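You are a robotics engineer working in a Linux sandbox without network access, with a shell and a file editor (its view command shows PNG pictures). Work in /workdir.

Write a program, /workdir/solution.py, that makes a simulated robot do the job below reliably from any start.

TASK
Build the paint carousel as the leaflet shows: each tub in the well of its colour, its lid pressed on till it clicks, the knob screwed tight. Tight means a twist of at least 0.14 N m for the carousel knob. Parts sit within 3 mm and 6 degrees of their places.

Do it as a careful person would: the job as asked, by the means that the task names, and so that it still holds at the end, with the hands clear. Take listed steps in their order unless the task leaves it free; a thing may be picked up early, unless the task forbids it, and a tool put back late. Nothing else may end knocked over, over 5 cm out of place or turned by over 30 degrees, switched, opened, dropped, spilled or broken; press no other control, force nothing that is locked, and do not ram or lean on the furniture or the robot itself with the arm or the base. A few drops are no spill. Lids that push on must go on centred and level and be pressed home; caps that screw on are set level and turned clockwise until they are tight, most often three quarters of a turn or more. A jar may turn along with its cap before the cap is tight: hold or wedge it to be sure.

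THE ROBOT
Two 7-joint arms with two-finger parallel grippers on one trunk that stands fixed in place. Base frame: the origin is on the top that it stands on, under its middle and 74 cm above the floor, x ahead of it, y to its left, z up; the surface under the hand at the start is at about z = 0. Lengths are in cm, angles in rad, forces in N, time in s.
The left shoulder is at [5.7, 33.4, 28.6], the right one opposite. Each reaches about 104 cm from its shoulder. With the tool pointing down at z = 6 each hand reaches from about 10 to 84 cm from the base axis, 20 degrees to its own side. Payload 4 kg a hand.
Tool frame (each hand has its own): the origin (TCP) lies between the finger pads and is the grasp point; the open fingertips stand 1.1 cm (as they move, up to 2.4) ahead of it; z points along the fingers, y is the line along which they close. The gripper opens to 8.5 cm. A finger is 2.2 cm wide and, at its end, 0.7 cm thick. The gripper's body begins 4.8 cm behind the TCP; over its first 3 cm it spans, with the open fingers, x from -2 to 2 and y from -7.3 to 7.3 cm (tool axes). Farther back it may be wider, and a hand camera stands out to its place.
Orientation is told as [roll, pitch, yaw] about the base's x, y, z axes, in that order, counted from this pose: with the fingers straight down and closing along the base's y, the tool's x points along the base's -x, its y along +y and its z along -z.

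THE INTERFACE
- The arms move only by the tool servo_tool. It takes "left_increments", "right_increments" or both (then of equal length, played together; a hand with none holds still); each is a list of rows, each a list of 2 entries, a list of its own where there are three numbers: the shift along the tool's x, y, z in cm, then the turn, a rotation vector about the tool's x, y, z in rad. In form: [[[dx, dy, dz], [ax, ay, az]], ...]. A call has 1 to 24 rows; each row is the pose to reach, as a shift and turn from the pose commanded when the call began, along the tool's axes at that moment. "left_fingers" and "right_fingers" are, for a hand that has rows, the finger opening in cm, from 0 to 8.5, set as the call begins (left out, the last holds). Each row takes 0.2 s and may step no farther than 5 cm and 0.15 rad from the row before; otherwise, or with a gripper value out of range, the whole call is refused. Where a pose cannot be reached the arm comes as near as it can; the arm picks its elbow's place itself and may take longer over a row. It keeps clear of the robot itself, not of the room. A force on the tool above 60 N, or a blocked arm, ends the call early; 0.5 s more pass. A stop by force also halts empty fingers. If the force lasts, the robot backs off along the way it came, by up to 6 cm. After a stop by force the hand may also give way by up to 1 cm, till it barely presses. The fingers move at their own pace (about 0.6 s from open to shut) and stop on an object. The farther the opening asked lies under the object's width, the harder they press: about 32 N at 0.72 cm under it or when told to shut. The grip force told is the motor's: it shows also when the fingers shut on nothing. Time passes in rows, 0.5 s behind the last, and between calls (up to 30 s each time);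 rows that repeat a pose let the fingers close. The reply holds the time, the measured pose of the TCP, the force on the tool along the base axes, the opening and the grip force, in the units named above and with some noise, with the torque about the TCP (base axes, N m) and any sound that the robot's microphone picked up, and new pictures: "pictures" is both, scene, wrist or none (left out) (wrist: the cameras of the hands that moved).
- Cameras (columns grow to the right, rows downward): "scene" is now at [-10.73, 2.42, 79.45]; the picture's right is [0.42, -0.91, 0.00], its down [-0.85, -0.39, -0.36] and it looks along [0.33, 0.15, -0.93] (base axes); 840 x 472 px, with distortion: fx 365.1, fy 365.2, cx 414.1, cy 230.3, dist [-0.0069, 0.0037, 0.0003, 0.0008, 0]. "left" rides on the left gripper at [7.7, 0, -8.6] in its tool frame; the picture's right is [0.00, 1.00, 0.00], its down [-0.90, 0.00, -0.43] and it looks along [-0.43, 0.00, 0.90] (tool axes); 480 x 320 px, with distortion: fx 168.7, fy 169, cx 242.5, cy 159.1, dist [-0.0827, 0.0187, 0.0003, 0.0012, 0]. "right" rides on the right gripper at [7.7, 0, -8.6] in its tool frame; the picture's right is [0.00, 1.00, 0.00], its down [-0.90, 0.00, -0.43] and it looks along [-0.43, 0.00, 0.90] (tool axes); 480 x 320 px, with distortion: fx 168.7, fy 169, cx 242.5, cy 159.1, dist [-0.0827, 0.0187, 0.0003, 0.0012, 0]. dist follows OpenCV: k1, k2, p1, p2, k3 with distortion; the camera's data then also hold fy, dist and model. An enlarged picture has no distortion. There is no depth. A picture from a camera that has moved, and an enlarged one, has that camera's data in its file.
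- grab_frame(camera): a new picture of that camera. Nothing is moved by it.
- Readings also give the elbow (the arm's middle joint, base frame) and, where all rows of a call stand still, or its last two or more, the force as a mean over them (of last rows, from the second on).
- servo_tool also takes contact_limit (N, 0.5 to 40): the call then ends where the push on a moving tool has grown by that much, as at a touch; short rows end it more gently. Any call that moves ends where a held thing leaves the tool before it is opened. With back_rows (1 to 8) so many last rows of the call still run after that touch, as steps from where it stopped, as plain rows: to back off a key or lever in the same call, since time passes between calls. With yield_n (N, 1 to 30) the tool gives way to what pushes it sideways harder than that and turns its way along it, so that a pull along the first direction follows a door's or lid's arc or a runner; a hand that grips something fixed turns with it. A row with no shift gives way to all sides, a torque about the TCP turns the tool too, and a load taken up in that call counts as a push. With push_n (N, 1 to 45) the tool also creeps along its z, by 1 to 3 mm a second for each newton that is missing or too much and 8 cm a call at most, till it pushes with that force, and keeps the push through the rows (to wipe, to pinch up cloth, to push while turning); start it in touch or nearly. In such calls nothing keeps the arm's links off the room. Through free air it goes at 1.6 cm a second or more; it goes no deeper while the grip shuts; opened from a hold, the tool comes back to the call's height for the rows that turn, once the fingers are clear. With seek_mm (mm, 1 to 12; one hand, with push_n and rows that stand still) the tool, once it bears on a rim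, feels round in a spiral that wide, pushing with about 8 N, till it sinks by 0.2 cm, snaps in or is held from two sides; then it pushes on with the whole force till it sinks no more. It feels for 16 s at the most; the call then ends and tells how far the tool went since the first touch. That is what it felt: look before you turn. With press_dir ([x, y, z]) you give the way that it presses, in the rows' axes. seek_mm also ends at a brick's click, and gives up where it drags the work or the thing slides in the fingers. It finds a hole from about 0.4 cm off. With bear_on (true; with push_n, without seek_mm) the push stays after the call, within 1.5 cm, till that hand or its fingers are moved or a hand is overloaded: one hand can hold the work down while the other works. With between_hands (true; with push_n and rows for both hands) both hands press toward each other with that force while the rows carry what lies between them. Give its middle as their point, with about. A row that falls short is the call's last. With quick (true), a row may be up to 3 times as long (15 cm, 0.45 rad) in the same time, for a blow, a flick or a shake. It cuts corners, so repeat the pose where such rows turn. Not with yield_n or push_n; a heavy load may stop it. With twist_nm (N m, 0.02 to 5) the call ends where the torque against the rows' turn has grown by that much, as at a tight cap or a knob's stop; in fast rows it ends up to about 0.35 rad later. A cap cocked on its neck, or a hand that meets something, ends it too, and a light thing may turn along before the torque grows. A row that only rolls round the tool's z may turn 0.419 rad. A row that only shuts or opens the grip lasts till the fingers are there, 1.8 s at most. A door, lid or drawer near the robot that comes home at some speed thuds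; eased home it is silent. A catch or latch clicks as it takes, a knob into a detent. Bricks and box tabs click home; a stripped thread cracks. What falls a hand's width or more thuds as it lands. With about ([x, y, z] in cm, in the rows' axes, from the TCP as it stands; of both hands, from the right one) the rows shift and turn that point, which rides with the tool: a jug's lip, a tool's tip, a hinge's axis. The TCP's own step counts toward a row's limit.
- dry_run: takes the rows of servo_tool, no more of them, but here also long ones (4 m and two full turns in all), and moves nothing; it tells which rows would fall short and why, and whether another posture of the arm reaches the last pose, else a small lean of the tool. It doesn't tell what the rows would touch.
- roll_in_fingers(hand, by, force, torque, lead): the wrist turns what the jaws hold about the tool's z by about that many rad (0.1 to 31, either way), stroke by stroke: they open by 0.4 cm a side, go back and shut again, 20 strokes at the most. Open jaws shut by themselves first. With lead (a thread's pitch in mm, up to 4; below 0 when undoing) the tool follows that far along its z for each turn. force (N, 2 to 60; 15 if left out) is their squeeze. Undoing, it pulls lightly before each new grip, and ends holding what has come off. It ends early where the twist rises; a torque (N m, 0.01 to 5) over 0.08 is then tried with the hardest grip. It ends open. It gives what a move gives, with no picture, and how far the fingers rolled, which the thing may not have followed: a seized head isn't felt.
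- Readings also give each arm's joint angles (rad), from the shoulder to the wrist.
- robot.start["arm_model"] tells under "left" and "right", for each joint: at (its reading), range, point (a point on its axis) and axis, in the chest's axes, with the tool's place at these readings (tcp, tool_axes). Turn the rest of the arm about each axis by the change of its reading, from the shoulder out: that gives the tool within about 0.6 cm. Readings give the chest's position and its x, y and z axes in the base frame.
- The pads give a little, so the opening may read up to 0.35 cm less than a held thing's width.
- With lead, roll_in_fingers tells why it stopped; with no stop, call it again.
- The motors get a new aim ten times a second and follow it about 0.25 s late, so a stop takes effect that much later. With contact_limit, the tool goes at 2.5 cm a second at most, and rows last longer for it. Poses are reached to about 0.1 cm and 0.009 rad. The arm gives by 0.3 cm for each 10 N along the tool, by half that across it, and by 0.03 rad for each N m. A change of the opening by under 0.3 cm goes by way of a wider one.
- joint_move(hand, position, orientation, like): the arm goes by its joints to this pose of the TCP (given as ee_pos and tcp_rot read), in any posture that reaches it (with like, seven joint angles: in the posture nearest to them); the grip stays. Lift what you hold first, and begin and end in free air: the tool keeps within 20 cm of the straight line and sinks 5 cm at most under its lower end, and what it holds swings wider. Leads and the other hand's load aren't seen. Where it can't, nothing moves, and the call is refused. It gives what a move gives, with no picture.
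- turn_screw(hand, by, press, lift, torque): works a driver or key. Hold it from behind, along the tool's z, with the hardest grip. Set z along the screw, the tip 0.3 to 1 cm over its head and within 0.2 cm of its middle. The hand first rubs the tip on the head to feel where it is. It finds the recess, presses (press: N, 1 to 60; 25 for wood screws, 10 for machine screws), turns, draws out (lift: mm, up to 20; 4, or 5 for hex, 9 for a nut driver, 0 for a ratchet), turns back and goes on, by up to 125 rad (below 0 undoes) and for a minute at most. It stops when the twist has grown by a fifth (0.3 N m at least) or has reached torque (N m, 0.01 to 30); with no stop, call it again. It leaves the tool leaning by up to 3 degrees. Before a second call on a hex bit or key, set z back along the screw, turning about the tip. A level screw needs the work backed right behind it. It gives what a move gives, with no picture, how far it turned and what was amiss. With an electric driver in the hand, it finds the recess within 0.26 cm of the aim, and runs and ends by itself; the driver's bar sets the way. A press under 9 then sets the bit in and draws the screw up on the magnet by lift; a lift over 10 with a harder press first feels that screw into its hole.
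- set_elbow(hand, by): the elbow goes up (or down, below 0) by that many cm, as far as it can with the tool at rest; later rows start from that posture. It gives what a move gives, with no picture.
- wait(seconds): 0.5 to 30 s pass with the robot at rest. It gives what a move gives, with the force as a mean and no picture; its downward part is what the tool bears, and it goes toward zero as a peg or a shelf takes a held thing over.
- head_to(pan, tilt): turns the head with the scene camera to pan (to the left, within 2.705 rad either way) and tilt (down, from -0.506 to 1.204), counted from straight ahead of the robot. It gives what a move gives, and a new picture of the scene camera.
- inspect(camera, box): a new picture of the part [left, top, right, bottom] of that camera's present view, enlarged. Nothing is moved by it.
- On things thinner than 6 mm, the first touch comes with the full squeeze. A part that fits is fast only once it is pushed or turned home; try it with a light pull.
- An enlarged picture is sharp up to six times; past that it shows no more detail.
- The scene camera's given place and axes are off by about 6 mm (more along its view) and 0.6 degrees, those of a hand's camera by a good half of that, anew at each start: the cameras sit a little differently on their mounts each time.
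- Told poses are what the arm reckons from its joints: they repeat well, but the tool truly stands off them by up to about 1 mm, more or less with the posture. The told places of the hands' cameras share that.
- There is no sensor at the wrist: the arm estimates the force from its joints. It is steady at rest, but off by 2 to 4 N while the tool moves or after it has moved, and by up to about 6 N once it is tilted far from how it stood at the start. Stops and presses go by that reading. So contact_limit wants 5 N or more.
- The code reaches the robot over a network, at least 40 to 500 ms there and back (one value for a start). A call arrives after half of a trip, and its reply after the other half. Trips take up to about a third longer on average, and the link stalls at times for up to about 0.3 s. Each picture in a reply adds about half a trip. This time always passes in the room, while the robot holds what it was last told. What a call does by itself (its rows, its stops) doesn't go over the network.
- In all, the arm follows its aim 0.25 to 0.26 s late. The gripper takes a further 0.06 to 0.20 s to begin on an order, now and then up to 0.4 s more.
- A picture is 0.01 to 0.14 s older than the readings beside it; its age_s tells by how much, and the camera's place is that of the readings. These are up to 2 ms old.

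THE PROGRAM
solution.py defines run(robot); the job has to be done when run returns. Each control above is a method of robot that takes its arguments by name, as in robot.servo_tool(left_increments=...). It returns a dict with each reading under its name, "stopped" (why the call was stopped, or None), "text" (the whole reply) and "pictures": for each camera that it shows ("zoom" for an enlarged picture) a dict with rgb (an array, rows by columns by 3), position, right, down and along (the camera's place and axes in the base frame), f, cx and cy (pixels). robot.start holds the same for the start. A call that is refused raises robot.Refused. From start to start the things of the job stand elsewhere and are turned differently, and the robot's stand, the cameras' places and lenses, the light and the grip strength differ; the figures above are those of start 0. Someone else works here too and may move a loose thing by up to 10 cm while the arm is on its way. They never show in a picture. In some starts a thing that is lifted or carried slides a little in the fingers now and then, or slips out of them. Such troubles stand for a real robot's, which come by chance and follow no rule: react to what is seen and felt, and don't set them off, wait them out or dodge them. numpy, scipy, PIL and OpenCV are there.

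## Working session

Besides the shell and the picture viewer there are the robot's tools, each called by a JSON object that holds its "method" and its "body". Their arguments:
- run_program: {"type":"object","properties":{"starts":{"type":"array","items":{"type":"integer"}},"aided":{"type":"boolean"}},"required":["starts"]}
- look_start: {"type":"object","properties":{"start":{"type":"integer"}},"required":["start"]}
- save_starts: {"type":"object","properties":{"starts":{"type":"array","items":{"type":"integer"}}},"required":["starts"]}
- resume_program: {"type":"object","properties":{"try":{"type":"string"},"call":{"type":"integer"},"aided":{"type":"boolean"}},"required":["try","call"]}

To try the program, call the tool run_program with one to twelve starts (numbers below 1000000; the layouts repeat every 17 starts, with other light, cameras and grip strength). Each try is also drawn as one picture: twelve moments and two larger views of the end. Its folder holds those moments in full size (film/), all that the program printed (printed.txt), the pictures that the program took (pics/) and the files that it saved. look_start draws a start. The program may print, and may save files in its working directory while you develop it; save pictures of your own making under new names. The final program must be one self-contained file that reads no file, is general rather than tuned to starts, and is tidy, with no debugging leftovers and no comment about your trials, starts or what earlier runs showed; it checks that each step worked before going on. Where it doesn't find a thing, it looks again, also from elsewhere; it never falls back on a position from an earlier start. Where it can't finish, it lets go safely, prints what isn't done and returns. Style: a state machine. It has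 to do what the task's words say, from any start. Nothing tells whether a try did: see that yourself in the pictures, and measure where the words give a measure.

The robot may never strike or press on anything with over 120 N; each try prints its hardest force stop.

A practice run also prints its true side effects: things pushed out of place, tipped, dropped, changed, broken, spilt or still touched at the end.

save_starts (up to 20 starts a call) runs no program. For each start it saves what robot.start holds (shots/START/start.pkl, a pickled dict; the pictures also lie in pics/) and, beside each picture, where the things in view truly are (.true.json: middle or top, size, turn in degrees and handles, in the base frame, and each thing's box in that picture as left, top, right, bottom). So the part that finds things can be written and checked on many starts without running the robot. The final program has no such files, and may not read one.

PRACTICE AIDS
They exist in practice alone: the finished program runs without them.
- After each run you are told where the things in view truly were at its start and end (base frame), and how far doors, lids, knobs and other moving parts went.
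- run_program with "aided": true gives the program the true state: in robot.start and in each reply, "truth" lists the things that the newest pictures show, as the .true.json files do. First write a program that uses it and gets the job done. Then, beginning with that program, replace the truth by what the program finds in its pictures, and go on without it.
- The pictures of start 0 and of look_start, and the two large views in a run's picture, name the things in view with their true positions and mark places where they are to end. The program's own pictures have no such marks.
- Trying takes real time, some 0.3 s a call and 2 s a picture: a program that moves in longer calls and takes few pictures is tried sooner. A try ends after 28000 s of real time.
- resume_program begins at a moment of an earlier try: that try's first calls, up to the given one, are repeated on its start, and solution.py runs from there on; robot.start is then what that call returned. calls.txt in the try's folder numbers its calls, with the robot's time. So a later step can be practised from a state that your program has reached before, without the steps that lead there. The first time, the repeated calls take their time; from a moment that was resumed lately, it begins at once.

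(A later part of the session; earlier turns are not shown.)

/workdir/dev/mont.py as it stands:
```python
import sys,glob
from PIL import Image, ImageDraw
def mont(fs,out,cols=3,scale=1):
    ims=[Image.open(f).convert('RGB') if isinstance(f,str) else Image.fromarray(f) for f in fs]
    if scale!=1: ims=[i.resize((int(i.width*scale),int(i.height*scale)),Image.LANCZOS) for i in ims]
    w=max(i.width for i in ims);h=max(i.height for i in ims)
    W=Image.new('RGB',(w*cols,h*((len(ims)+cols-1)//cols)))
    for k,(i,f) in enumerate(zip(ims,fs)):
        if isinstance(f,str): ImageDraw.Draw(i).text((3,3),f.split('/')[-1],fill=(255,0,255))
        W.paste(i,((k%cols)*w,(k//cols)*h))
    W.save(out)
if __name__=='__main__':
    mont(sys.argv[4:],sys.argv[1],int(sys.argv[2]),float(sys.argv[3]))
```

```bash
cd /workdir; sed -n 1,330p src/50_job.py
```

```text
# ---------------------------------------------------------------- the hands at work

YAWS = np.arange(24) * np.pi / 12
LEANS = (0, 0.12, -0.12, 0.26, -0.26, 0.4, -0.4, 0.52, -0.52, 0.78)  # above zero the hand's camera is uppermost
ROOM = 1.3  # how much wider than a part the fingers open
NUDGES = 0.045 * np.sqrt(np.arange(16))[:, None] * heading(2.4 * np.arange(16))  # a spiral round the aim
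STROKE = np.linspace(0, -4.2, 31)  # one clockwise turn of the wrist


def grasps(part):
    """Ways to take a part, as (cost, tool pose). The tool leans from the part's axis about the closing line."""
    shape, pose, tip = part.shape, part.pose, fingertip(part.width)
    middle = pose.apply((part.grab - shape.half) * UP) if part.stands else pose.p
    corners = [(x * PAD_HALF, y * (part.width / 2 + 1.2), tip) for x in (-1, 1) for y in (-1, 1)]
    leans = LEANS[:5] if shape is TURNTABLE else LEANS if part.stands else (1.05, 0.9, 2.62)
    for lean, yaw in itertools.product(leans, YAWS):
        R = pose.R @ attitude([0, lean, yaw + bearing(pose.R[2])])
        cornerward = -0.7 * np.sin(2 * lean) * abs(pose.axis[2]) * (shape.half < 1)  # a flat part meets the pads' low corners
        tool = Pose(middle - R @ [cornerward, 0, tip - min(0.8, 0.68 * part.grab)], R)
        short = max(0.0, pose.p[2] - shape.drop(pose) + 0.14 - tool.apply(corners)[:, 2].min())
        if R[2, 2] < -0.45 and R[2, 0] > -0.6 and short < 0.25:
            repeats = sum(max(0.0, abs(R[:, 1] @ other.R[:, 1]) - 0.6) for other in part.tried)
            cost = 3 * abs(lean) + 2 * (abs(lean) > 0.2) + 5 * short + 2 * abs(R[2, 1]) + 6 * repeats
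            yield cost, tool.moved(short / R[2, 2] * tool.axis)


def ledges(part, view):
    """Rates a grasp by the edges, such as a board's, that its fingertips would reach across."""
    pixels, angle, weight = view.edges
    points = view.on_plane(pixels, 0.9)
    normals = np.cross(unit(view.on_plane(pixels + heading(angle + np.pi / 2)[:, :2], 0.9) - points), UP)
    offsets = (points - part.pose.p) * [1, 1, 0]
    distance = abs((offsets * normals).sum(1))
    weight = weight * (abs(norm(offsets) - part.shape.radius - 2) < 1.3) * (distance > part.shape.radius - 0.4)

    def rate(tool):
        span = abs(normals @ tool.R[:, :2]) @ [PAD_HALF, (part.width + ROOM) / 2 + 0.8]
        low = tool.apply([0, 0, fingertip(part.width)])[2] < 1.0
        return low * min(3.0, weight @ np.clip(span + 0.2 - distance, 0, 0.4) / view.scale(part.pose.p))

    return rate


class Hands:
    """Both arms. One works at a time, and the other waits aside."""

    def __init__(self, link):
        self.arms = [Arm(link, "left"), Arm(link, "right")]
        self.world = World([(*arm.shoulder[:2], 6.5, 36) for arm in self.arms] + [(0, 0, 4.8, 8), (0, 0, 3.0, 70)])
        self.held, self.hold = None, None  # the part in the fingers, and its pose in the tool's frame
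        self.misjudged = np.zeros(3)  # how far the camera, from its slant, misplaces that part

    def park(self, but=None):
        for arm in sorted(self.arms, key=lambda arm: -arm.pose.p[2]):
            if arm is not but:
                arm.park(self.world.columns())

    def go(self, options, arms=None, opening=None, target=None):
        """Options are (cost, poses). Takes a hand to the first pose of the cheapest option whose poses are all
        in reach and clear of all things but the target, and gives these poses. `arms` holds the arms that may go,
        each with a cost of its own."""
        arms = arms or {self.arm: 0}
        width = opening or self.arm.reading("opening")
        hand = hand_balls(target.width + ROOM, target.width) if target else hand_balls(width)
        load = np.vstack([hand, carried(self.held.balls(), self.hold)]) if self.held else hand
        columns, rated = self.world.columns(self.held, target), []
        for (cost, poses), arm in itertools.product(options, arms):
            strain = max(arm.strain(pose) for pose in poses)
            gap = clearance(np.vstack([carried(hand, pose) for pose in poses]), columns) if strain < 0 else -1
            if gap > -0.1:
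                spin = abs(wrap(angles_of(poses[0]) - angles_of(arm.pose))[2])
                effort = arms[arm] + 0.7 * (arm is not self.arm) + 0.15 * (spin + max(strain + 4, 0))
                rated.append((cost + effort + 2 * max(1.5 - gap, 0)**2, arm, poses))
        for fresh in (False, True):
            if fresh and not self.held:
                self.park()
            for _, arm, poses in sorted(rated, key=lambda option: option[0])[:70]:
                route = arm.plan(poses, load, self.world.columns(self.held))
                if route:
                    self.park(but=arm)
                    if arm.admits(route, poses[1:]):
                        self.arm = arm
                        arm.travel(route, opening)
                        return poses
        raise Trouble("no clear way leads there")

    def go_over(self, point, offset, arms=None, opening=None, yaw=None):
        """Takes a hand to where it has a point at an offset in its own frame."""
        turns = [(lean, angle, attitude([0, lean, angle])) for lean in LEANS for angle in YAWS]
        self.go([(6 * abs(lean) + (0 if yaw is None else 2 * abs(wrap(angle - yaw))), [Pose(point - R @ offset, R)])
                 for lean, angle, R in turns], arms, opening)

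    def tool_for(self, middle, axis=UP, spin=0.0):
        """The tool's pose that puts the held part's middle and axis there, turned by `spin` from how it is now."""
        now = self.arm.pose * self.hold
        return Pose(middle, turn(spin * UP) @ swing(now.axis, axis) @ now.R) * self.hold.inverse()

    @property
    def bottom(self):
        """The height of the held part's lowest point."""
        pose = self.arm.pose * self.hold
        return pose.p[2] - self.held.shape.half if pose.tilt < 0.1 else pose.p[2] - self.held.shape.drop(pose)

    def take(self, part):
        if not self.arm.grip(part.width):
            self.arm.set_fingers(part.width + ROOM)
            raise Trouble("the fingers did not get it")
        hold = self.arm.pose.inverse() * part.pose
        self.held, self.misjudged = part, np.zeros(3)
        self.hold = Pose(hold.p * [1, 0, 1], hold.R).aligned(hold.axis * [1, 0, 1])
        with contextlib.suppress(Trouble):
            self.misjudged = np.clip(self.seen_hold().p - hold.p, -0.3, 0.3) * [1, 0, 1]

    def seen_hold(self):
        """Looks how the part sits in the fingers by now."""
        shape, arm = self.held.shape, self.arm
        view = arm.look((arm.pose * self.hold).p, min(shape.radius, 3) + 1.7)
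        tool, fits = arm.tool_in(view), []
        for tip in (0, -0.25, 0.25):
            guess = slide(shape, tool * Pose(self.hold.p, turn([0, tip, 0]) @ self.hold.R), view, 1.0).pose
            fits.append(refine(shape, guess, [view], [0.3, 0.1, 0.15, 0.01, 0.1, 0.05], tool.R, start=7))
        fit = max(fits, key=lambda fit: fit.merit)
        if fit.support < 0.3:
            raise Trouble("it does not show between the fingers")
        return (tool.inverse() * fit.pose).moved(-self.misjudged)

    def lower(self, middle, step, axis=UP):
        """Lowers the held part toward a place till it touches something."""
        return not self.arm.move(self.tool_for(middle, axis), step, contact_limit=7)

    def let_go(self):
        part, self.held = self.held, None
        part.pose = self.arm.pose * self.hold
        self.arm.set_fingers(part.width + ROOM)
        self.arm.move(self.arm.pose.moved(-3.5 * self.arm.pose.axis), 1.0)

    def rise(self):
        """Straight up, till the fingers and what they hold are clear."""
        pose, post = self.arm.pose, self.world.post
        height = 9 if post is None or norm((pose.p - post)[:2]) > 12 else 17.5
        if pose.p[2] < height:
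            self.arm.move(pose.moved((height - pose.p[2]) * UP), 1.2)


# ---------------------------------------------------------------- the job

State = Enum("State", "SURVEY CALIBRATE CHART CHOOSE SEARCH APPROACH GRASP SET_DOWN CARRY RELOCATE MOUNT THREAD "
                      "CHECK SCREW UNSCREW PRESS REVIEW RECOVER FINISH END")
PATIENCE = 12  # failures with one part before it is given up
TIGHT = 0.14  # N m


class Job:
    """Each state is a method that gives the next state. Trouble in any of them leads to RECOVER."""

    def __init__(self, robot):
        self.link = Link(robot)
        self.hands, self.head = Hands(self.link), Camera(self.link, "scene")
        self.world = self.hands.world
        self.part = self.world.ring  # the part in work
        self.view = None  # the last close picture of it
        self.aim = None  # where its middle goes, as measured from close by

    @property
    def arm(self):
        return self.hands.arm

    def run(self):
        state = State.SURVEY
        while state is not State.END:
            try:
                state = getattr(self, state.name.lower())()
            except MISHAPS as mishap:
                print(f"{state.name.lower()}, {self.part.name}: {mishap}")
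                state = State.RECOVER

    # ---- looking about

    def overview(self):
        self.hands.park()
        self.link.call("head_to", pan=0, tilt=1.08)
        back = Camera.told(self.link.readings["pictures"]["scene"]).inverse()
        corners = self.head.pixel(back.apply([[0, -70, 0], [0, 70, 0], [100, 0, 0]]))
        return self.head.panorama(corners.min(0), corners.max(0), 3.0)

    def wide_views(self):
        """Pictures of the table: round the hand, from the head, then from the hands, first where the head is blind."""
        near = [] if self.arm.resting else [self.arm.pose.p * [1, 1, 0]]
        left, right = (arm.shoulder * [1, 1.55, 0] + [16, 0, 0] for arm in self.hands.arms)
        grid = [np.array([x, y, 0.0]) for x in (35, 58, 78) for y in (0, 28, -28, 55, -55) if np.hypot(x, y) < 84]
        places = [(point, 20, None) for point in near] + [None] + [(point, 26, None) for point in (left, np.array([14.0, 0, 0]), right)]
        places += [(point, 26, yaw) for point in near + [left] for yaw in (0, 2.1, -2.1)] + [(point, 28, None) for point in grid]
        for place in places:
            if place is None:
                yield self.overview()
                continue
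            try:
                self.hands.go_over(place[0], [2, 0, place[1]], dict.fromkeys(self.hands.arms, 0), 8.5, place[2])
            except Trouble:
                continue
            yield self.arm.camera.panorama([20, 0], self.arm.camera.size - [20, 120], 2.4)

    def survey(self):
        view = self.overview()
        self.world.note_fixtures(view)
        for view in itertools.chain([view], self.wide_views()):
            if self.world.locate(view):
                return State.CALIBRATE
        print("the carousel's foot is nowhere to be seen")
        return State.FINISH

    def calibrate(self):
        """Finds how each hand's camera really sits, from pictures of the foot taken from several poses."""
        for arm in self.hands.arms:
            self.hands.go_over(self.world.post, [2, 0, 27], {arm: 0}, 8.5)
            views = [arm.look(self.world.post, 17)]
            if not self.world.locate(views[0]):
                raise Trouble("the foot is not where it was")
            yaw, foot = angles_of(arm.pose)[2], Pose(self.world.post + FOOT.half * UP)
            for offset, spin in (([0, 0, 19], 0.8), ([6, 0, 15.5], 0), ([0, 0, 15.5], -0.8)):
                self.hands.go_over(self.world.post, offset, yaw=yaw + spin)
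                views.append(arm.look(self.world.post + 3 * UP, 10))
            fit = refine(FOOT, foot, views, [1, 1, 1e-4, 1e-5, 1e-5, 1e-5], start=14,
                         camera_spread=[0.3, 0.3, 0.5, 0.008, 0.008, 0.008])
            if min(refine(FOOT, fit.pose, [view], [1e-3] * 6, start=1).support for view in views) < 0.45:
                raise Trouble("the pictures of the foot disagree")
            arm.camera.error, self.world.post = arm.camera.error * fit.camera_error, fit.pose.p * [1, 1, 0]
        return State.CHART

    def chart(self):
        view = self.overview()
        shift = self.world.post + FOOT.half * UP - find_foot(view, 0.5).pose.p
        if norm(shift) < 4:
            error = Pose(shift @ view.camera.R)
            self.head.error, view.camera = self.head.error * error, view.camera * error
        self.world.note_fixtures(view)
        self.world.scan(view)
        self.world.note_spots(view)
        return State.CHOOSE

    def choose(self):
        left = [part for part in self.world.parts if not part.done and part.failures < PATIENCE]
        ready = [part for part in left if part.due]
        if not ready:
            return State.REVIEW
        missing = [part for part in left if part.pose is None]
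        self.part = (missing + [part for part in left if self.world.ring.done and self.world.in_the_way(part)] + ready)[0]
        return State.SEARCH if missing else State.APPROACH

    def search(self):
        for view in self.wide_views():
            self.world.scan(view, self.part)
            if self.part.pose:
                return State.CHOOSE
        self.part.failures += PATIENCE // 2
        raise Trouble("it is nowhere to be seen")

    def examine(self):
        """Looks closely at where the part is thought to be, and corrects its pose."""
        part, world, point = self.part, self.world, self.part.pose.p
        floor = point[2] - part.shape.drop(part.pose)
        self.view = self.arm.look(point, part.shape.radius + 3)
        if part is world.turntable:
            fit = find_turntable(self.view, floor, 0.05)
            seen, pose = part if fit.support > 0.33 and fit.length > 100 else None, fit.pose
        else:
            floors = [level + step for level in world.floors(point) for step in (-0.45, 0.45)]
            floors += [floor] * bool(min(abs(floors - floor)) > 0.6)
            patch = self.view.around(point, 1.2)
            rivals = [other for other in world.parts if other is part or (
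                not other.done and other is not world.turntable and not world.seated(part)
                and painted(patch, other.paint).mean() > 0.2)]
            worth, pose, seen = max(((*fit_loose(other, point, self.view, floors), other) for other in rivals),
                                    key=lambda sighting: sighting[0] + 2 * (sighting[2] is part))
            seen = seen if worth > 3 else None
        if seen:
            seen.pose = pose
        if seen is not part:
            part.pose = None
            part.blanks.append(point)
            raise Trouble("it is not where it seemed to be")

    def sits(self):
        """Whether a look shows the part upright in its seat; its pose is corrected if so."""
        part, seat = self.part, self.world.seat(self.part)
        if part is self.world.turntable:
            self.examine()
            return self.world.seated(part)
        guess = Pose(np.r_[seat[:2], np.clip(part.pose.p[2], seat[2], seat[2] + 0.7 * (part.shape is KNOB))])
        view = self.arm.look(guess.p, part.shape.radius + 2)
        fits = [refine(part.shape, slide(part.shape, guess, view, span).pose, [view], [0.3, 0.3, 0.3, 0.03, 0.03, 0.03])
                for span in (0.3, 1.0)]
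        fit = max(fits, key=lambda fit: fit.support)
        if fit.support < 0.35:
            return False
        part.pose = fit.pose
        return self.world.seated(part)

    # ---- fetching

    def strain_at_seat(self, arm):
        place = self.world.seat(self.part) if self.part.due else self.world.post
        return arm.strain(Pose(np.r_[place[:2], 18], DOWN))

    def arm_costs(self):
        """How ill each arm suits the part, by its reach to the seat and by its failures."""
        return {arm: 0.7 * np.clip(self.strain_at_seat(arm) + 4, 0, 4) + 0.4 * self.part.blamed.count(arm)
                for arm in self.hands.arms}

    def approach(self):
        part = self.part
        self.hands.go_over(part.pose.p, [0, 0, 10], self.arm_costs(), part.width + ROOM)
        if part.fast or self.world.seated(part):
            return State.CHECK
        self.examine()
        return State.GRASP

    def grasp(self):
        """Sights the part from straight above and from the way in, then takes it and lifts it."""
        part, hands, options = self.part, self.hands, []
        ledge, back = ledges(part, self.view), 1.2 + (part.shape.height - part.grab + 0.7 if part.stands else 2.6)
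        for cost, tool in grasps(part):
            above = tool.moved(-back * tool.axis)
            high = above.moved(4.5 * UP)
            aside = high.moved((part.pose.p - high.apply(self.arm.mount.p)) * [1, 1, 0])
            options += [(cost + ledge(tool) + extra, [first, high, above, tool]) for extra, first in ((0, aside), (2, high))]
        _, high, above, tool = hands.go(options, self.arm_costs(), part.width + ROOM, part)
        planned, span = part.pose, min(part.shape.radius, 4) + 1.8
        views = [self.arm.look(planned.p, span)]
```

```bash
cd /workdir; sed -n 330,600p src/50_job.py; cat dev/hook.py; cat dev/aim.py
```

```text
        views = [self.arm.look(planned.p, span)]
        self.arm.servo(line(self.arm.pose, high) + line(high, above, 2.5))
        views.append(self.arm.look(planned.p, span))
        found = slide(part.shape, planned, views[0], 0.5).pose
        fits = [refine(part.shape, guess, views, [0.3, 0.3, 0.3, sway, sway, 0.1], start=9)
                for guess, sway in ((found.settled(), 1e-4), (found, 0.1))]
        part.pose = fits[int(fits[1].support > fits[0].support + 0.04)].pose
        if refine(part.shape, part.pose, views[1:], [0.03] * 6, start=2).support < 0.3:
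            raise Trouble("it has moved")
        tool = Pose(part.pose.p, swing(planned.axis, part.pose.axis)) * tool.moved(-planned.p)
        part.tried.append(tool)
        self.arm.move(tool.moved((0.6 - back) * tool.axis))
        for _ in range(2):
            if self.arm.move(tool, 0.3, contact_limit=7):
                break
        if norm(self.arm.pose.p - tool.p) > 0.3:
            raise Trouble("the fingers met something")
        hands.take(part)
        self.arm.move(self.arm.pose.moved(3 * UP), 0.6)
        part.tried.clear()
        part.blanks.clear()
        return State.CARRY if self.may_mount() else State.SET_DOWN

    def may_mount(self):
        part, lean = self.part, np.pi - self.hands.hold.tilt
        limit = {self.world.knob: 0.06, self.world.turntable: 0.35}.get(part, 0.2)
        return part.due and part.failures < PATIENCE and lean < limit and self.strain_at_seat(self.arm) < 0

    def set_down(self):
        """Stands the part on a free spot; one that was upside down is laid on its side first."""
        part, hands, world = self.part, self.hands, self.world
        with contextlib.suppress(Trouble):
            hands.hold = hands.seen_hold()
        now, columns = self.arm.pose * hands.hold, world.columns(part)
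        axis = UP if hands.hold.tilt > 1.8 else (self.arm.pose.R @ turn([0, hands.hold.tilt, 0]))[:, 0]
        drop = part.shape.drop(Pose(R=swing(UP, axis)))
        spots = []
        for x, y, room in [*world.spots, (*part.pose.p[:2], 0)]:
            middle = np.array([x, y, drop])
            gap = min(clearance(np.array([[x, y, 0, part.shape.radius]]), columns), norm(middle - world.post) - 13)
            strain = sum(np.clip(arm.strain(Pose(middle, DOWN)) + 6, 0, 8) for arm in (*hands.arms, self.arm))
            spots.append((max(5 - gap, 0)**2 / 3 + max(3.5 - room, 0) + 0.3 * strain + 0.04 * norm(middle - now.p), gap, middle))
        spots = sorted((spot for spot in spots if spot[1] > 0.2), key=lambda spot: spot[0])[:60:4]
        tools = [(cost, hands.tool_for(middle, axis, spin)) for cost, _, middle in spots for spin in YAWS]
        _, tool = hands.go([(cost, [tool.moved(2 * UP), tool]) for cost, tool in tools], target=part)
        for _ in range(3):
            self.arm.move(tool.moved(-0.4 * UP), 0.15, contact_limit=7)
            if hands.bottom < 1.2:
                hands.let_go()
                return State.CHOOSE
        world.spots = world.spots[norm(world.spots[:, :2] - (tool * hands.hold).p[:2]) > 5]
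        raise Trouble("something is in the way there")

    # ---- building

    def carry(self):
        """Brings the part to the carousel, and sights its place from straight above."""
        part, hands, world = self.part, self.hands, self.world
        seat, options = world.seat(part), []
        over = np.r_[seat[:2], FOOT.height + 2.4 + part.shape.half]
        for spin in YAWS:
            high, low = hands.tool_for(over, spin=spin), hands.tool_for(seat + self.shortfall() * UP, spin=spin)
            aside = high.moved(-max(self.arm.mount.p[0], part.shape.radius + 2.3) * unit(high.R[:, 0] * [1, 1, 0]))
            turning = [hands.tool_for(seat, spin=spin + angle) for angle in STROKE[::5] if part is world.knob]
            options.append((0, [aside, high, low, *turning]))
        hands.go(options, target=part)
        if not self.sight_carousel(15):
            return State.RELOCATE
        if norm(world.seat(part) - seat) > 1.0:
            raise Trouble("the carousel has moved")
        shape, entry = part.socket
        target = Pose(np.r_[world.seat(part)[:2], part.floor + entry - shape.half])
        view = self.arm.look(target.p, shape.radius + 1.2)
        fit = refine(shape, slide(shape, target, view, 0.3).pose, [view], [0.1, 0.1, 0.03, 0.01, 0.01, 0.01])
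        if fit.support < 0.25:
            raise Trouble("its place does not show")
        self.aim = np.r_[fit.pose.apply(shape.half * UP)[:2], seat[2]]
        self.arm.move(hands.tool_for(np.r_[self.aim[:2], over[2]]))
        hands.hold = hands.seen_hold()
        if not self.may_mount():
            raise Trouble("it has turned in the fingers")
        return State.MOUNT

    def sight_carousel(self, radius):
        view = self.arm.look(self.world.post + 3 * UP, radius)
        if self.hands.held:
            view.screens = [(self.part.shape, self.arm.pose * self.hands.hold)]
        return self.world.locate(view)

    def relocate(self):
        """Looks for the carousel from higher up and from several sides."""
        for yaw in (None, 0, 2.1, -2.1):
            with contextlib.suppress(Trouble):
                self.hands.go_over(self.world.post, [8, 0, 28], yaw=yaw)
                if self.sight_carousel(24):
                    break
        raise Trouble("the carousel did not show where it was")

    def shortfall(self):
        """How far over its seat the held part is when the palm has come down to the post."""
        if self.part.paint in COLOURS:
            return 0.0
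        return max(0.0, FOOT.height + 0.35 - PALM - self.hands.hold.p[2] - self.world.seat(self.part)[2])

    def mount(self):
        """Lowers the part into its place; where it catches on an edge, tries again a little to the side."""
        part, hands, entry = self.part, self.hands, self.part.socket[1]
        rest = entry if part is self.world.knob else self.shortfall()
        passed = max(rest, entry - 1.8)
        self.arm.move(hands.tool_for(self.aim + (entry + 0.8) * UP), 1.5)
        height = entry
        for nudge in NUDGES:
            self.arm.move(hands.tool_for(self.aim + nudge + (height + 0.4) * UP))
            hands.lower(self.aim + nudge + (passed - 0.05) * UP, 0.1)
            height = hands.bottom - part.floor
            if height < passed + 0.25:
                break
        else:
            raise Trouble("it does not go in")
        here = (self.arm.pose * hands.hold).p
        for _ in range(4 * (passed > rest)):
            if not hands.lower(np.r_[here[:2], self.aim[2] + rest + 0.1], 0.35):
                break
        if part is self.world.knob:
            return State.THREAD
        hands.let_go()
        part.pose = Pose(self.aim, part.pose.R)
        return State.CHECK

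    def thread(self):
        """Turns the knob by more than a whole turn under a light push, so that its thread catches."""
        hands, arm, width = self.hands, self.arm, self.part.width
        stroke = [hands.tool_for((arm.pose * hands.hold).p, spin=angle) for angle in STROKE]
        with contextlib.suppress(Trouble):
            arm.servo(stroke, push_n=7, twist_nm=0.4)
            arm.set_fingers(width + ROOM)
            arm.servo(stroke[::-1])
            if arm.grip(width):
                arm.servo(stroke, push_n=7, twist_nm=0.4)
        hands.let_go()
        return State.CHECK

    def check(self):
        """Sees that the part sits in its place, and whether it has still to be made fast."""
        part = self.part
        self.hands.rise()
        if not (self.sits() or self.sight_carousel(15) and self.sits()):
            self.examine()
            if not self.world.seated(part):
                raise Trouble("it does not sit in its place")
        if not part.fast and part.shape in (KNOB, LID):
            return State.SCREW if part.shape is KNOB else State.PRESS
        part.done = True
        self.link.sounds.clear()
        return State.CHOOSE

    def straddle(self):
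        """Sets the open fingertips round the knob."""
        part = self.part
        place = part.pose.p + (fingertip(part.width) - part.shape.half + 0.2) * UP
        tools = [Pose(place, attitude([0, 0, yaw])) for yaw in YAWS]
        _, tool = self.hands.go([(0, [tool.moved(2.5 * UP), tool]) for tool in tools], None, part.width + ROOM, part)
        self.arm.move(tool, 0.5)
        self.arm.move(tool)

    def roll(self, by, torque):
        return self.link.call("roll_in_fingers", hand=self.arm.name, by=by, force=30, torque=torque,
                              lead=np.copysign(10 * PITCH, by))

    def screw(self):
        """Gives the knob two turns. It has to sink by them, or get tight at the end of its thread."""
        part, seat = self.part, self.world.seat(self.part)
        for _ in range(2):
            before = part.pose.p[2]
            self.straddle()
            reply = self.roll(4 * np.pi, TIGHT + 0.03)
            reckoned = before - PITCH * reply["fingers rolled"] / (2 * np.pi)
            tight = "torque asked" in (reply["stopped"] or "") and reckoned < seat[2] + 0.3
            if tight:
                self.roll(0.6, 2 * TIGHT)
            self.hands.rise()
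            if not self.sits():
                return State.CHECK
            part.fast = tight and part.pose.p[2] < seat[2] + 0.3
            if part.fast:
                return State.CHECK
            if part.pose.p[2] < before - PITCH:
                return State.SCREW
        if part.pose.p[2] < seat[2] + 0.3:
            raise Trouble("it does not get tight")
        return State.UNSCREW

    def unscrew(self):
        """Takes off a knob that does not run on its thread."""
        self.straddle()
        self.roll(-6 * np.pi, 2 * TIGHT)
        if self.arm.reading("opening") < self.part.width + 0.2:
            self.hands.take(self.part)
        raise Trouble("it did not run on its thread")

    def press(self):
        """Presses on the lid's middle with the shut fingertips. It has to click and lie low."""
        part, arm = self.part, self.arm
        top = part.pose.apply(part.shape.half * UP) + fingertip(0) * UP
        tools = [Pose(top, attitude([0, 0, yaw])) for yaw in YAWS]
        arm.set_fingers(0)
        _, tool = self.hands.go([(0, [tool.moved(1.2 * UP), tool]) for tool in tools], target=part)
        arm.move(tool.moved(-0.5 * UP), 0.15, contact_limit=6)
        home = self.world.seat(part)[2] + part.shape.half + fingertip(0)
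        for force in (20, 32):
            arm.servo([arm.pose] * 8, push_n=force)
            part.fast = self.link.heard("snap", "click") and abs(arm.pose.p[2] - home + 0.25) < 0.4
            if part.fast:
                return State.CHECK
        raise Trouble("it did not click")

    # ---- ending

    def review(self):
        """Looks once more at the knob and the lids, which hold all the rest."""
        self.part = self.world.knob
        if not self.part.done or self.part.failures >= PATIENCE:
            return State.FINISH
        self.hands.go_over(self.world.post, [self.arm.mount.p[0], 0, 18], None, 8.5)
        if not self.sight_carousel(15):
            return State.RELOCATE
        for part in (self.world.knob, *self.world.lids):
            self.part = part
            if part.done and not self.sits():
                part.done = False
                raise Trouble("it no longer sits in its place")
        return State.FINISH

    def recover(self):
        part, hands = self.part, self.hands
        part.failures += 1
        part.blamed.append(self.arm)
        with contextlib.suppress(Trouble):
            hands.rise()
        if hands.held and not self.arm.gripping:
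            pose, hands.held = self.arm.pose * hands.hold, None
            at_seat = part.due and norm((pose.p - self.world.seat(part))[:2]) < 1
            part.pose = Pose(np.r_[pose.p[:2], (part.floor if at_seat else 0.45) + part.shape.half], pose.R)
        if hands.held:
            if part.failures > PATIENCE + 3:
                return State.FINISH
            return State.CARRY if self.may_mount() and part.failures % 3 else State.SET_DOWN
        if len(self.world.spots) == 0:
            return State.SURVEY if part.failures < 5 else State.FINISH
        return State.CHOOSE

    def finish(self):
        with contextlib.suppress(Trouble):
            if self.hands.held:
                self.arm.move(self.arm.pose.moved(-self.hands.bottom * UP), 0.3, contact_limit=7)
                self.hands.let_go()
        with contextlib.suppress(Trouble):
            self.hands.rise()
            self.hands.park()
        left = [part.name for part in self.world.parts if not part.done]
        print("Not done: " + ", ".join(left) if left else "The carousel is built.")
        return State.END


def run(robot):
    Job(robot).run()


# ======== development hook (not part of the final program)
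import pickle, time, traceback
np.set_printoptions(precision=2, suppress=True, linewidth=200)
_LOG = open('log.txt', 'w', buffering=1); _J = {}; _N = [0]; _T = {}
def _log(*a): print(f"[{_J['job'].link.readings['time']:.0f}]" if _J else '', *a, file=_LOG)
def _tn(p): return {'turntable':'carousel turntable','knob':'carousel knob'}.get(p.name,p.name.replace(' tub',' paint tub').replace(' lid',' tub lid'))
def _ps(p): return None if p is None else f"{p.p} t{np.degrees(p.tilt):.1f}"
def _keep(tag, v):
    _N[0] += 1; j = _J['job']
    pickle.dump(dict(jpg=cv2.imencode('.png', v.rgb)[1], f=v.f, centre=v.centre, p=v.camera.p, R=v.camera.R, part=j.part.name,
                     pose=j.part.pose and (j.part.pose.p, j.part.pose.R), tool=(j.arm.pose.p, j.arm.pose.R), post=j.world.post,
                     hold=j.hands.hold and (j.hands.hold.p, j.hands.hold.R), truth=dict(_T)), open(f"v{_N[0]:03d}_{_J.get('state')}_{tag}.pkl", 'wb'))
def _wrap(cls, name, after):
    f = getattr(cls, name)
    def g(self, *a, **k):
        r = f(self, *a, **k); after(self, r, *a, **k); return r
    setattr(cls, name, g)
_wrap(Arm, 'look', lambda s, r, *a: _keep('look', r))
_wrap(Camera, 'panorama', lambda s, r, *a: _keep('pan', r))
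def _called(s, r, control, **k):
    for t in r.get('truth') or []:
        if 'centre' in t: _T[t['name']] = (t['centre'], t.get('tilt'), t.get('yaw'))
    h = 'left' if 'left_increments' in k or k.get('hand') == 'left' else 'right'
    if r.get('stopped') or 'heard' in r['text'] or control == 'roll_in_fingers' or 'push_n' in k or 'twist_nm' in k:
        _log('      call', control[:5], {a: b for a, b in k.items() if 'incr' not in a}, str(r.get('stopped'))[:60], 'HEARD ' + str(r.get('heard')) if 'heard' in r['text'] else '',
             r.get(h + '_ee_pos'), 'F', r.get(h + '_wrist_force'), 'T', r.get(h + '_wrist_torque'), r.get('fingers rolled', ''))
    if control == 'dry_run' and 'fall short' in r['text']: _log('      dry', r['text'][:160].replace('\n', ' '))
_wrap(Link, 'call', _called)
_wrap(Hands, 'go', lambda s, r, *a, **k: _log('    at', s.arm.name, s.arm.pose.p, angles_of(s.arm.pose), 'q', s.arm.reading('joint angles').round(1)))
_wrap(Hands, 'take', lambda s, r, *a: _log('    took', _ps(s.hold), s.arm.reading('opening'), s.arm.reading('grasp_force')))
_wrap(Hands, 'seen_hold', lambda s, r: _log(f'    hold v{_N[0]}', _ps(r), 'mis', s.misjudged, 'true', _tn(s.held) in _T and s.arm.pose.inverse().apply(_T[_tn(s.held)][0])))
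_wrap(Job, 'sits', lambda s, r: _log(f'    sits v{_N[0]}', r, _ps(s.part.pose), 'true', _T.get(_tn(s.part))))
_wrap(World, 'locate', lambda s, r, v: _log(f'    locate v{_N[0]}', r and round(r, 2), s.post))
_wrap(World, 'scan', lambda s, r, *a: _log(f'    scan v{_N[0]} missing', [p.name for p in s.parts if p.pose is None]))
_fl = fit_loose
def fit_loose(part, *a):
    r = _fl(part, *a)
    if _J.get('state') not in ('chart', 'search') and r[0] > -3: _log(f'    fit v{_N[0]}', part.name, round(r[0], 1), _ps(r[1]), 'true', _T.get(_tn(part)))
    return r
_rf = refine
def refine(shape, pose, views, spread, *a, **k):
    r = _rf(shape, pose, views, spread, *a, **k)
    if _J.get('state') in ('grasp', 'carry', 'calibrate', 'review', 'check') or shape is TURNTABLE: _J.setdefault('sup', []).append(round(float(r.support), 2))
    return r
def _state(name):
    f = getattr(Job, name)
    def g(self):
        _J.update(job=self, state=name, sup=[]); _log(name.upper(), self.part.name, _ps(self.part.pose) if name in ('approach', 'screw', 'press') else self.aim if name == 'mount' else '')
        try:
            return f(self)
        except Trouble as t:
            _log('  !!! TROUBLE', name, self.part.name, t, self.arm.pose.p); raise
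        except Exception:
            _log(traceback.format_exc()); raise
        finally:
            if _J['sup']: _log('    supports', _J['sup'])
    setattr(Job, name, g)
for _s in State:
    if _s is not State.END and _s is not State.CHOOSE: _state(_s.name.lower())
from common import *
import re
np.set_printoptions(precision=2,suppress=True,linewidth=200)
def tn(n): return {'turntable':'carousel turntable','knob':'carousel knob'}.get(n,n.replace(' tub',' paint tub').replace(' lid',' tub lid'))
vec=lambda s: np.array(s.split(),float)
for d in sorted(glob.glob(f'runs/{sys.argv[1]}_*')):
    L=open(d+'/log.txt').read().split('\n'); R={}; stops=[]
    for i,l in enumerate(L):
        if m:=re.search(r' at (\w+) ',l): arm=m[1]
        if m:=re.search(r'hold v(\d+) \[(.*?)\].*mis \[(.*?)\]',l): n,h,mis=int(m[1]),vec(m[2]),vec(m[3])
        if m:=re.search(r'MOUNT (.*) \[(.*)\]',l):
            name,aim=m[1],vec(m[2]); M=pickle.load(open(glob.glob(f'{d}/v{n:03d}_*')[0],'rb')); T=M['truth']; tool=Pose(*M['tool'])
            k=0
            while 'call' in L[i+1+k]: k+=1
            stops.append(name[-4:].strip()+arm[0].upper()+str(k))
            if 'tub' in name or not T: continue
            tt=np.array(T[tn(name.replace('lid','tub')) if 'lid' in name else 'carousel foot'][0],float)
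            e=(np.array(T[tn(name)][0])-tt)-(tool.apply(h)-aim); e[2]=0
            R.setdefault((arm,'lid' in name),[]).append(np.r_[(e@tool.R)[:2],h[1],mis[0]])
    print(d,' '.join(stops))
    for k,v in sorted(R.items()): print('   ',k,len(v),'err xy, hold y, mis x',np.mean(v,0),'sd',np.std(v,0))
```

```bash
cd /workdir; cat dev/common.py; PYTHONPATH=dev python dev/aim.py 018; ls runs/018_start24 | head -30; sed -n 1,60p runs/018_start24/log.txt | cut -c1-220
```

```text
import sys,glob,json,pickle,os
sys.path.insert(0,'/workdir/dev')
import numpy as np, cv2
def build(upto='99'):
    src=''.join(open(f).read() for f in sorted(glob.glob('/workdir/src/*.py')) if os.path.basename(f)[:2]<=upto)
    open('/tmp/built.py','w').write(src)
    sys.path.insert(0,'/tmp'); import importlib, built; return importlib.reload(built)
S=build()
globals().update({k:v for k,v in vars(S).items() if not k.startswith('__')})
from mont import mont
def load(fn):
    d=pickle.load(open(fn,'rb'))
    v=View(cv2.imdecode(d['jpg'],1),d['f'],d['centre'],Pose(d['p'],d['R'])); v.meta=d
    if '011_' in fn: v.rgb=np.clip(v.rgb*colour_gain(v.rgb),0,255).astype(np.uint8)
    return v
def truth(start):
    T={}
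    for f in glob.glob(f'/workdir/shots/{start%17}/pics/*.true.json'):
        d=json.load(open(f))
        for t in (d if isinstance(d,list) else d.get('things',d.get('truth',[]))): T.update({t['name']:t} if 'size' in t or t['name'] not in T else {})
    return T
def save(fn,rgb,scale=1):
    if scale!=1: rgb=cv2.resize(rgb,None,fx=scale,fy=scale,interpolation=cv2.INTER_AREA if scale<1 else cv2.INTER_CUBIC)
    cv2.imwrite(fn,np.ascontiguousarray(rgb[...,::-1]) if rgb.ndim==3 else rgb)
def overlay(view,items,k=2,col=(0,255,255)):
    im=cv2.resize(view.rgb,None,fx=k,fy=k,interpolation=cv2.INTER_CUBIC)
    for shape,pose in items:
        o=view.outline(shape,pose)
        if len(o[0])==0: continue
        _,px,_=view.draw(o,pose)
        for u,v in (px+.5)*k-.5:
            if 0<=v<im.shape[0] and 0<=u<im.shape[1]: im[int(round(min(v,im.shape[0]-1))),int(round(min(u,im.shape[1]-1)))]=col
    return im
def shape_of(n):
    for k,s in (('foot',FOOT),('turntable',TURNTABLE),('ring',RING),('grip',GRIP),('knob',KNOB),('lid',LID),('tub',TUB)):
        if k in n: return s
def shot(s,cam):
    p=pickle.load(open(f'/workdir/shots/{s}/start.pkl','rb'))['pictures'][cam]
    K=np.array([[p['f'],0,p['cx']-.5],[0,p['fy'],p['cy']-.5],[0,0,1]])
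    return View(cv2.undistort(p['rgb'],K,np.array(p['dist'],float)),p['f'],K[:2,2],Camera.told(p))
calls.txt
film
film.png
log.txt
pics
printed.txt
solution.py
v001_survey_pan.pkl
v002_calibrate_look.pkl
v003_calibrate_look.pkl
v004_calibrate_look.pkl
v005_calibrate_look.pkl
v006_calibrate_look.pkl
v007_calibrate_look.pkl
v008_calibrate_look.pkl
v009_calibrate_look.pkl
v010_chart_pan.pkl
v011_approach_look.pkl
v012_grasp_look.pkl
v013_grasp_look.pkl
v014_grasp_look.pkl
v015_set_down_look.pkl
v016_approach_look.pkl
v017_grasp_look.pkl
v018_grasp_look.pkl
v019_grasp_look.pkl
v020_carry_look.pkl
v021_carry_look.pkl
v022_carry_look.pkl
v023_carry_look.pkl
[0] SURVEY bearing ring 
[20]     locate v1 1 [40.33 14.54  0.  ]
[20] CALIBRATE bearing ring 
[28]     at left [39.44 12.89 27.09] [ 0.    0.   -2.09] q [ 0.2  0.3 -0.5  1.7  0.1  1.2 -1.7]
[28]     locate v2 1 [40.87 15.2   0.  ]
[32]     at left [40.9  15.12 18.96] [-0.    0.   -1.31] q [ 0.2  0.4 -0.3  1.9  0.1  1.  -2.4]
[34]     at left [37.75  9.98 15.47] [ 0.    0.01 -2.09] q [ 0.3  0.4 -0.5  1.9  0.3  0.9 -2. ]
[36]     at left [40.95 15.28 15.5 ] [ 0.   -0.   -2.88] q [-0.1  0.5 -0.7  1.9  0.4  0.9 -1.1]
[50]     at right [39.94 16.8  26.99] [-0.  -0.   2.1] q [ 0.8  0.8 -0.4  0.8  0.3  1.6 -2.2]
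[50]     locate v6 1 [41.35 15.2   0.  ]
[53]     at right [41.45 15.15 19.05] [0.   0.   2.88] q [ 0.7  0.9 -0.6  1.1  0.5  1.4 -1.5]
[55]     at right [38.37 20.45 15.55] [-0.   -0.    2.09] q [ 0.9  0.9 -0.4  1.   0.3  1.3 -2.3]
[58]     at right [41.38 15.23 15.47] [0.   0.   1.31] q [ 0.8  0.8 -0.3  1.1  0.2  1.2 -2.9]
[58]     supports [0.81, 0.85, 0.84, 0.88, 0.85, 0.83, 0.72, 0.81, 0.8, 0.83, 0.73, 0.86]
[58] CHART bearing ring 
[71]     scan v10 missing []
[71]     supports [0.47]
[71] APPROACH bearing ring [16.11 34.11  0.51] t0.6
[101]     at right [17.07 33.76 10.56] [-0.   -0.12  2.88] q [ 1.2  1.1 -0.4  0.7  0.2  1.3 -1.7]
[101]     fit v11 bearing ring 25.3 [16.08 33.96  0.48] t0.4 true ([15.9, 33.9, 0.6], 0, 53.0)
[101] GRASP bearing ring 
[104]     at right [16.9  33.67  9.56] [-0.   -0.26  2.8 ] q [ 1.1  1.1 -0.5  0.8  0.2  1.2 -1.7]
[110]     hold v14 [0.28 0.09 2.08] t165.3 mis [0. 0. 0.] true [0.19 0.02 1.99]
[110]     took [ 0.37 -0.    2.11] t165.2 3.33 32.2
[112]     supports [0.76, 0.76, 0.79, 0.69, 0.69, 0.69]
[112] SET_DOWN bearing ring 
[112]     hold v15 [0.36 0.09 2.12] t165.3 mis [-0.08  0.   -0.03] true [0.2  0.   2.04]
[117]     at right [27.82 -7.82  4.62] [ 0.   -0.25  2.54] q [ 0.3  0.7 -0.5  2.2  0.1  0.5 -1.4]
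[120]       call servo {'contact_limit': 7} stopped in row 11 (right hand): the force on the tool change  [27.84, -7.76, 3.45] F [0.7, -0.1, 1.3] T [0.05, 0.14, 0.1] 
[123] APPROACH bearing ring [27.63 -7.73  1.31] t0.1
[124]     at right [27.63 -7.75 11.39] [-0.01 -0.01  2.62] q [ 0.5  0.4 -0.4  2.2  0.2  0.6 -1.6]
[124]     fit v16 bearing ring 26.7 [27.74 -7.6   1.4 ] t0.2 true ([27.6, -7.6, 1.5], 0, 38.0)
[124] GRASP bearing ring 
[128]     at right [20.68 -4.5  10.15] [0.   0.01 2.73] q [ 0.8  0.4 -0.4  2.2  0.3  0.6 -1.8]
[134]     hold v19 [0.   0.09 1.92] t179.7 mis [0. 0. 0.] true [-0.13 -0.02  1.8 ]
[134]     took [ 0.05 -0.    1.92] t179.8 3.39 34.6
[136]     supports [0.82, 0.82, 0.82, 0.74, 0.3, 0.74]
[136] CARRY bearing ring 
[139]     at right [33.99 18.2  15.86] [0.   0.   2.73] q [ 0.9  0.8 -0.4  1.2  0.3  1.2 -1.7]
[139]     locate v20 1 [41.18 15.02  0.  ]
[141]     hold v22 [0.05 0.09 1.92] t179.7 mis [-0.05  0.   -0.  ] true [-0.06  0.01  1.87]
[141]     supports [0.86, 0.69, 0.76, 0.33, 0.76]
[141] MOUNT bearing ring [41.18 15.03  2.35]
[146]       call servo {'contact_limit': 7} stopped in row 11 (right hand): the force on the tool change  [41.13, 15.17, 13.28] F [0.7, -0.4, 1.1] T [-0.07, 0.21, 0.08] 
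[149]       call servo {'contact_limit': 7} stopped in row 9 (right hand): the force on the tool changed  [41.15, 15.14, 13.28] F [0.2, -0.8, 0.1] T [0.08, 0.2, 0.19] 
[154]       call servo {'contact_limit': 7} stopped in row 16 (right hand): the force on the tool change  [41.16, 15.03, 12.46] F [0.4, -1.1, 0.7] T [0.14, 0.3, 0.14] 
[157]       call servo {'contact_limit': 7} stopped in row 7 (right hand): the force on the tool changed  [41.16, 15.16, 12.52] F [-2.9, -3.4, 0.5] T [-0.04, 0.14, -0.06] 
[160]       call servo {'contact_limit': 7} stopped in row 10 (right hand): the force on the tool change  [41.13, 15.1, 12.51] F [0.4, -1.0, -1.2] T [0.17, 0.28, 0.12] 
[164]       call servo {'contact_limit': 7} stopped in row 9 (right hand): the force on the tool changed  [41.15, 15.12, 12.53] F [0.0, -1.8, -0.2] T [0.22, 0.12, 0.04] 
[166]       call servo {'contact_limit': 7} stopped in row 7 (right hand): the force on the tool changed  [41.14, 15.14, 12.59] F [-0.2, -2.7, -1.5] T [0.04, 0.19, 0.02] 
[170]       call servo {'contact_limit': 7} stopped in row 11 (right hand): the force on the tool change  [41.09, 15.13, 12.51] F [-0.1, -0.4, 1.1] T [0.08, 0.19, -0.01] 
[173]       call servo {'contact_limit': 7} stopped in row 6 (right hand): the force on the tool changed  [41.21, 15.1, 12.69] F [-2.0, -3.9, 0.1] T [-0.1, 0.23, -0.09] 
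[176]       call servo {'contact_limit': 7} stopped in row 11 (right hand): the force on the tool change  [41.14, 15.16, 12.52] F [0.0, -3.5, -0.2] T [0.18, 0.21, 0.06] 
[179]       call servo {'contact_limit': 7} stopped in row 9 (right hand): the force on the tool changed  [41.13, 15.14, 12.51] F [0.2, -1.3, 0.7] T [0.18, 0.22, 0.03] 
[182]       call servo {'contact_limit': 7} stopped in row 6 (right hand): the force on the tool changed  [41.18, 15.15, 12.81] F [-0.7, -4.2, -0.4] T [0.21, 0.31, 0.16] 
[184]       call servo {'contact_limit': 7} stopped in row 5 (right hand): the force on the tool changed  [41.11, 15.19, 13.28] F [0.1, -0.2, -0.6] T [0.05, 0.08, -0.06] 
[188]       call servo {'contact_limit': 7} stopped in row 9 (right hand): the force on the tool changed  [41.27, 15.1, 13.29] F [0.3, -0.9, 0.9] T [0.17, 0.19, 0.09] 
[191]       call servo {'contact_limit': 7} stopped in row 8 (right hand): the force on the tool changed  [41.06, 15.27, 13.36] F [-0.4, -1.7, 0.7] T [0.28, -0.04, 0.07] 
[196]       call servo {'contact_limit': 7} stopped in row 19 (right hand): the force on the tool change  [41.11, 14.98, 12.33] F [0.4, 0.5, -0.3] T [0.02, 0.24, 0.0] 
[196]   !!! TROUBLE mount bearing ring it does not go in [41.11 14.98 12.33]Traceback (most recent call last):
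  File "/workdir/dev/aim.py", line 1, in <module>
    from common import *
  File "/workdir/dev/common.py", line 3, in <module>
    import numpy as np, cv2
ModuleNotFoundError: No module named 'cv2'
```

```bash
cd /workdir; echo $PYTHONPATH; python dev/aim.py 018
```

```text
runs/018_start18 ringL0 ableL0 gripR7 knobR0 tubL0 tubL0 tubL0 tubL0 tubL0 lidL0 lidL0 lidR1 lidR1 lidR0
    ('left', False) 2 err xy, hold y, mis x [ 0.01 -0.07 -0.06  0.12] sd [0.02 0.   0.   0.04]
    ('left', True) 2 err xy, hold y, mis x [ 0.02 -0.06 -0.06  0.24] sd [0.05 0.01 0.   0.03]
    ('right', False) 2 err xy, hold y, mis x [-0.   -0.01  0.03 -0.04] sd [0.05 0.05 0.   0.01]
    ('right', True) 3 err xy, hold y, mis x [-0.05 -0.09  0.03 -0.06] sd [0.03 0.03 0.   0.04]
runs/018_start19 ringL0 ableL5 gripL17 knobL0 tubL0 tubL0 tubL0 tubL0 tubR0 lidL0 lidL0 lidR0 lidR0 lidR0
    ('left', False) 4 err xy, hold y, mis x [-0.05 -0.09  0.06 -0.18] sd [0.07 0.1  0.   0.07]
    ('left', True) 2 err xy, hold y, mis x [-0.06 -0.15  0.06 -0.21] sd [0.01 0.03 0.   0.01]
    ('right', True) 3 err xy, hold y, mis x [-0.04  0.06 -0.04 -0.08] sd [0.03 0.03 0.   0.05]
runs/018_start21 ringL0
    ('left', False) 1 err xy, hold y, mis x [ 0.07 -0.19 -0.01  0.18] sd [0. 0. 0. 0.]
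runs/018_start24 ringR16 ringR15 ableL1 gripR16 gripR15 knobL0 tubL0 tubL0 tubL0 tubL0 tubL0 lidL0 lidL0 lidL0 lidL1 lidL0
    ('left', False) 2 err xy, hold y, mis x [ 0.05 -0.2   0.05  0.18] sd [0.02 0.03 0.   0.08]
    ('left', True) 5 err xy, hold y, mis x [ 0.01 -0.09  0.05  0.05] sd [0.05 0.08 0.   0.02]
    ('right', False) 4 err xy, hold y, mis x [ 0.07 -0.17  0.09 -0.02] sd [0.09 0.02 0.   0.03]
runs/018_start25 ringR0 ableR0 gripR0
    ('right', False) 3 err xy, hold y, mis x [ 0.02  0.08 -0.04 -0.13] sd [0.   0.04 0.   0.03]
runs/018_start27 
runs/018_start28 ringR0 ableR0 gripR0 knobR0 tubR0 tubR0 tubR0 tubR0 tubR0 lidR0 lidR0 lidR0 lidR0 lidR0
    ('right', False) 4 err xy, hold y, mis x [ 0.02  0.05 -0.08 -0.09] sd [0.03 0.05 0.   0.05]
    ('right', True) 5 err xy, hold y, mis x [-0.02  0.03 -0.08 -0.03] sd [0.04 0.05 0.   0.03]
runs/018_start3 ringR0 ableR2 gripR0 knobL0 tubL0 tubL0 tubL0 tubL0 tubR0 lidL0 lidL1 lidR0 lidR0 lidR0
    ('left', False) 1 err xy, hold y, mis x [-0.09  0.24 -0.08 -0.25] sd [0. 0. 0. 0.]
    ('left', True) 2 err xy, hold y, mis x [ 0.06  0.17 -0.08 -0.12] sd [0.03 0.01 0.   0.05]
    ('right', False) 3 err xy, hold y, mis x [-0.06  0.09 -0.07  0.15] sd [0.02 0.01 0.   0.01]
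    ('right', True) 3 err xy, hold y, mis x [-0.01  0.14 -0.07  0.07] sd [0.08 0.06 0.   0.06]
```

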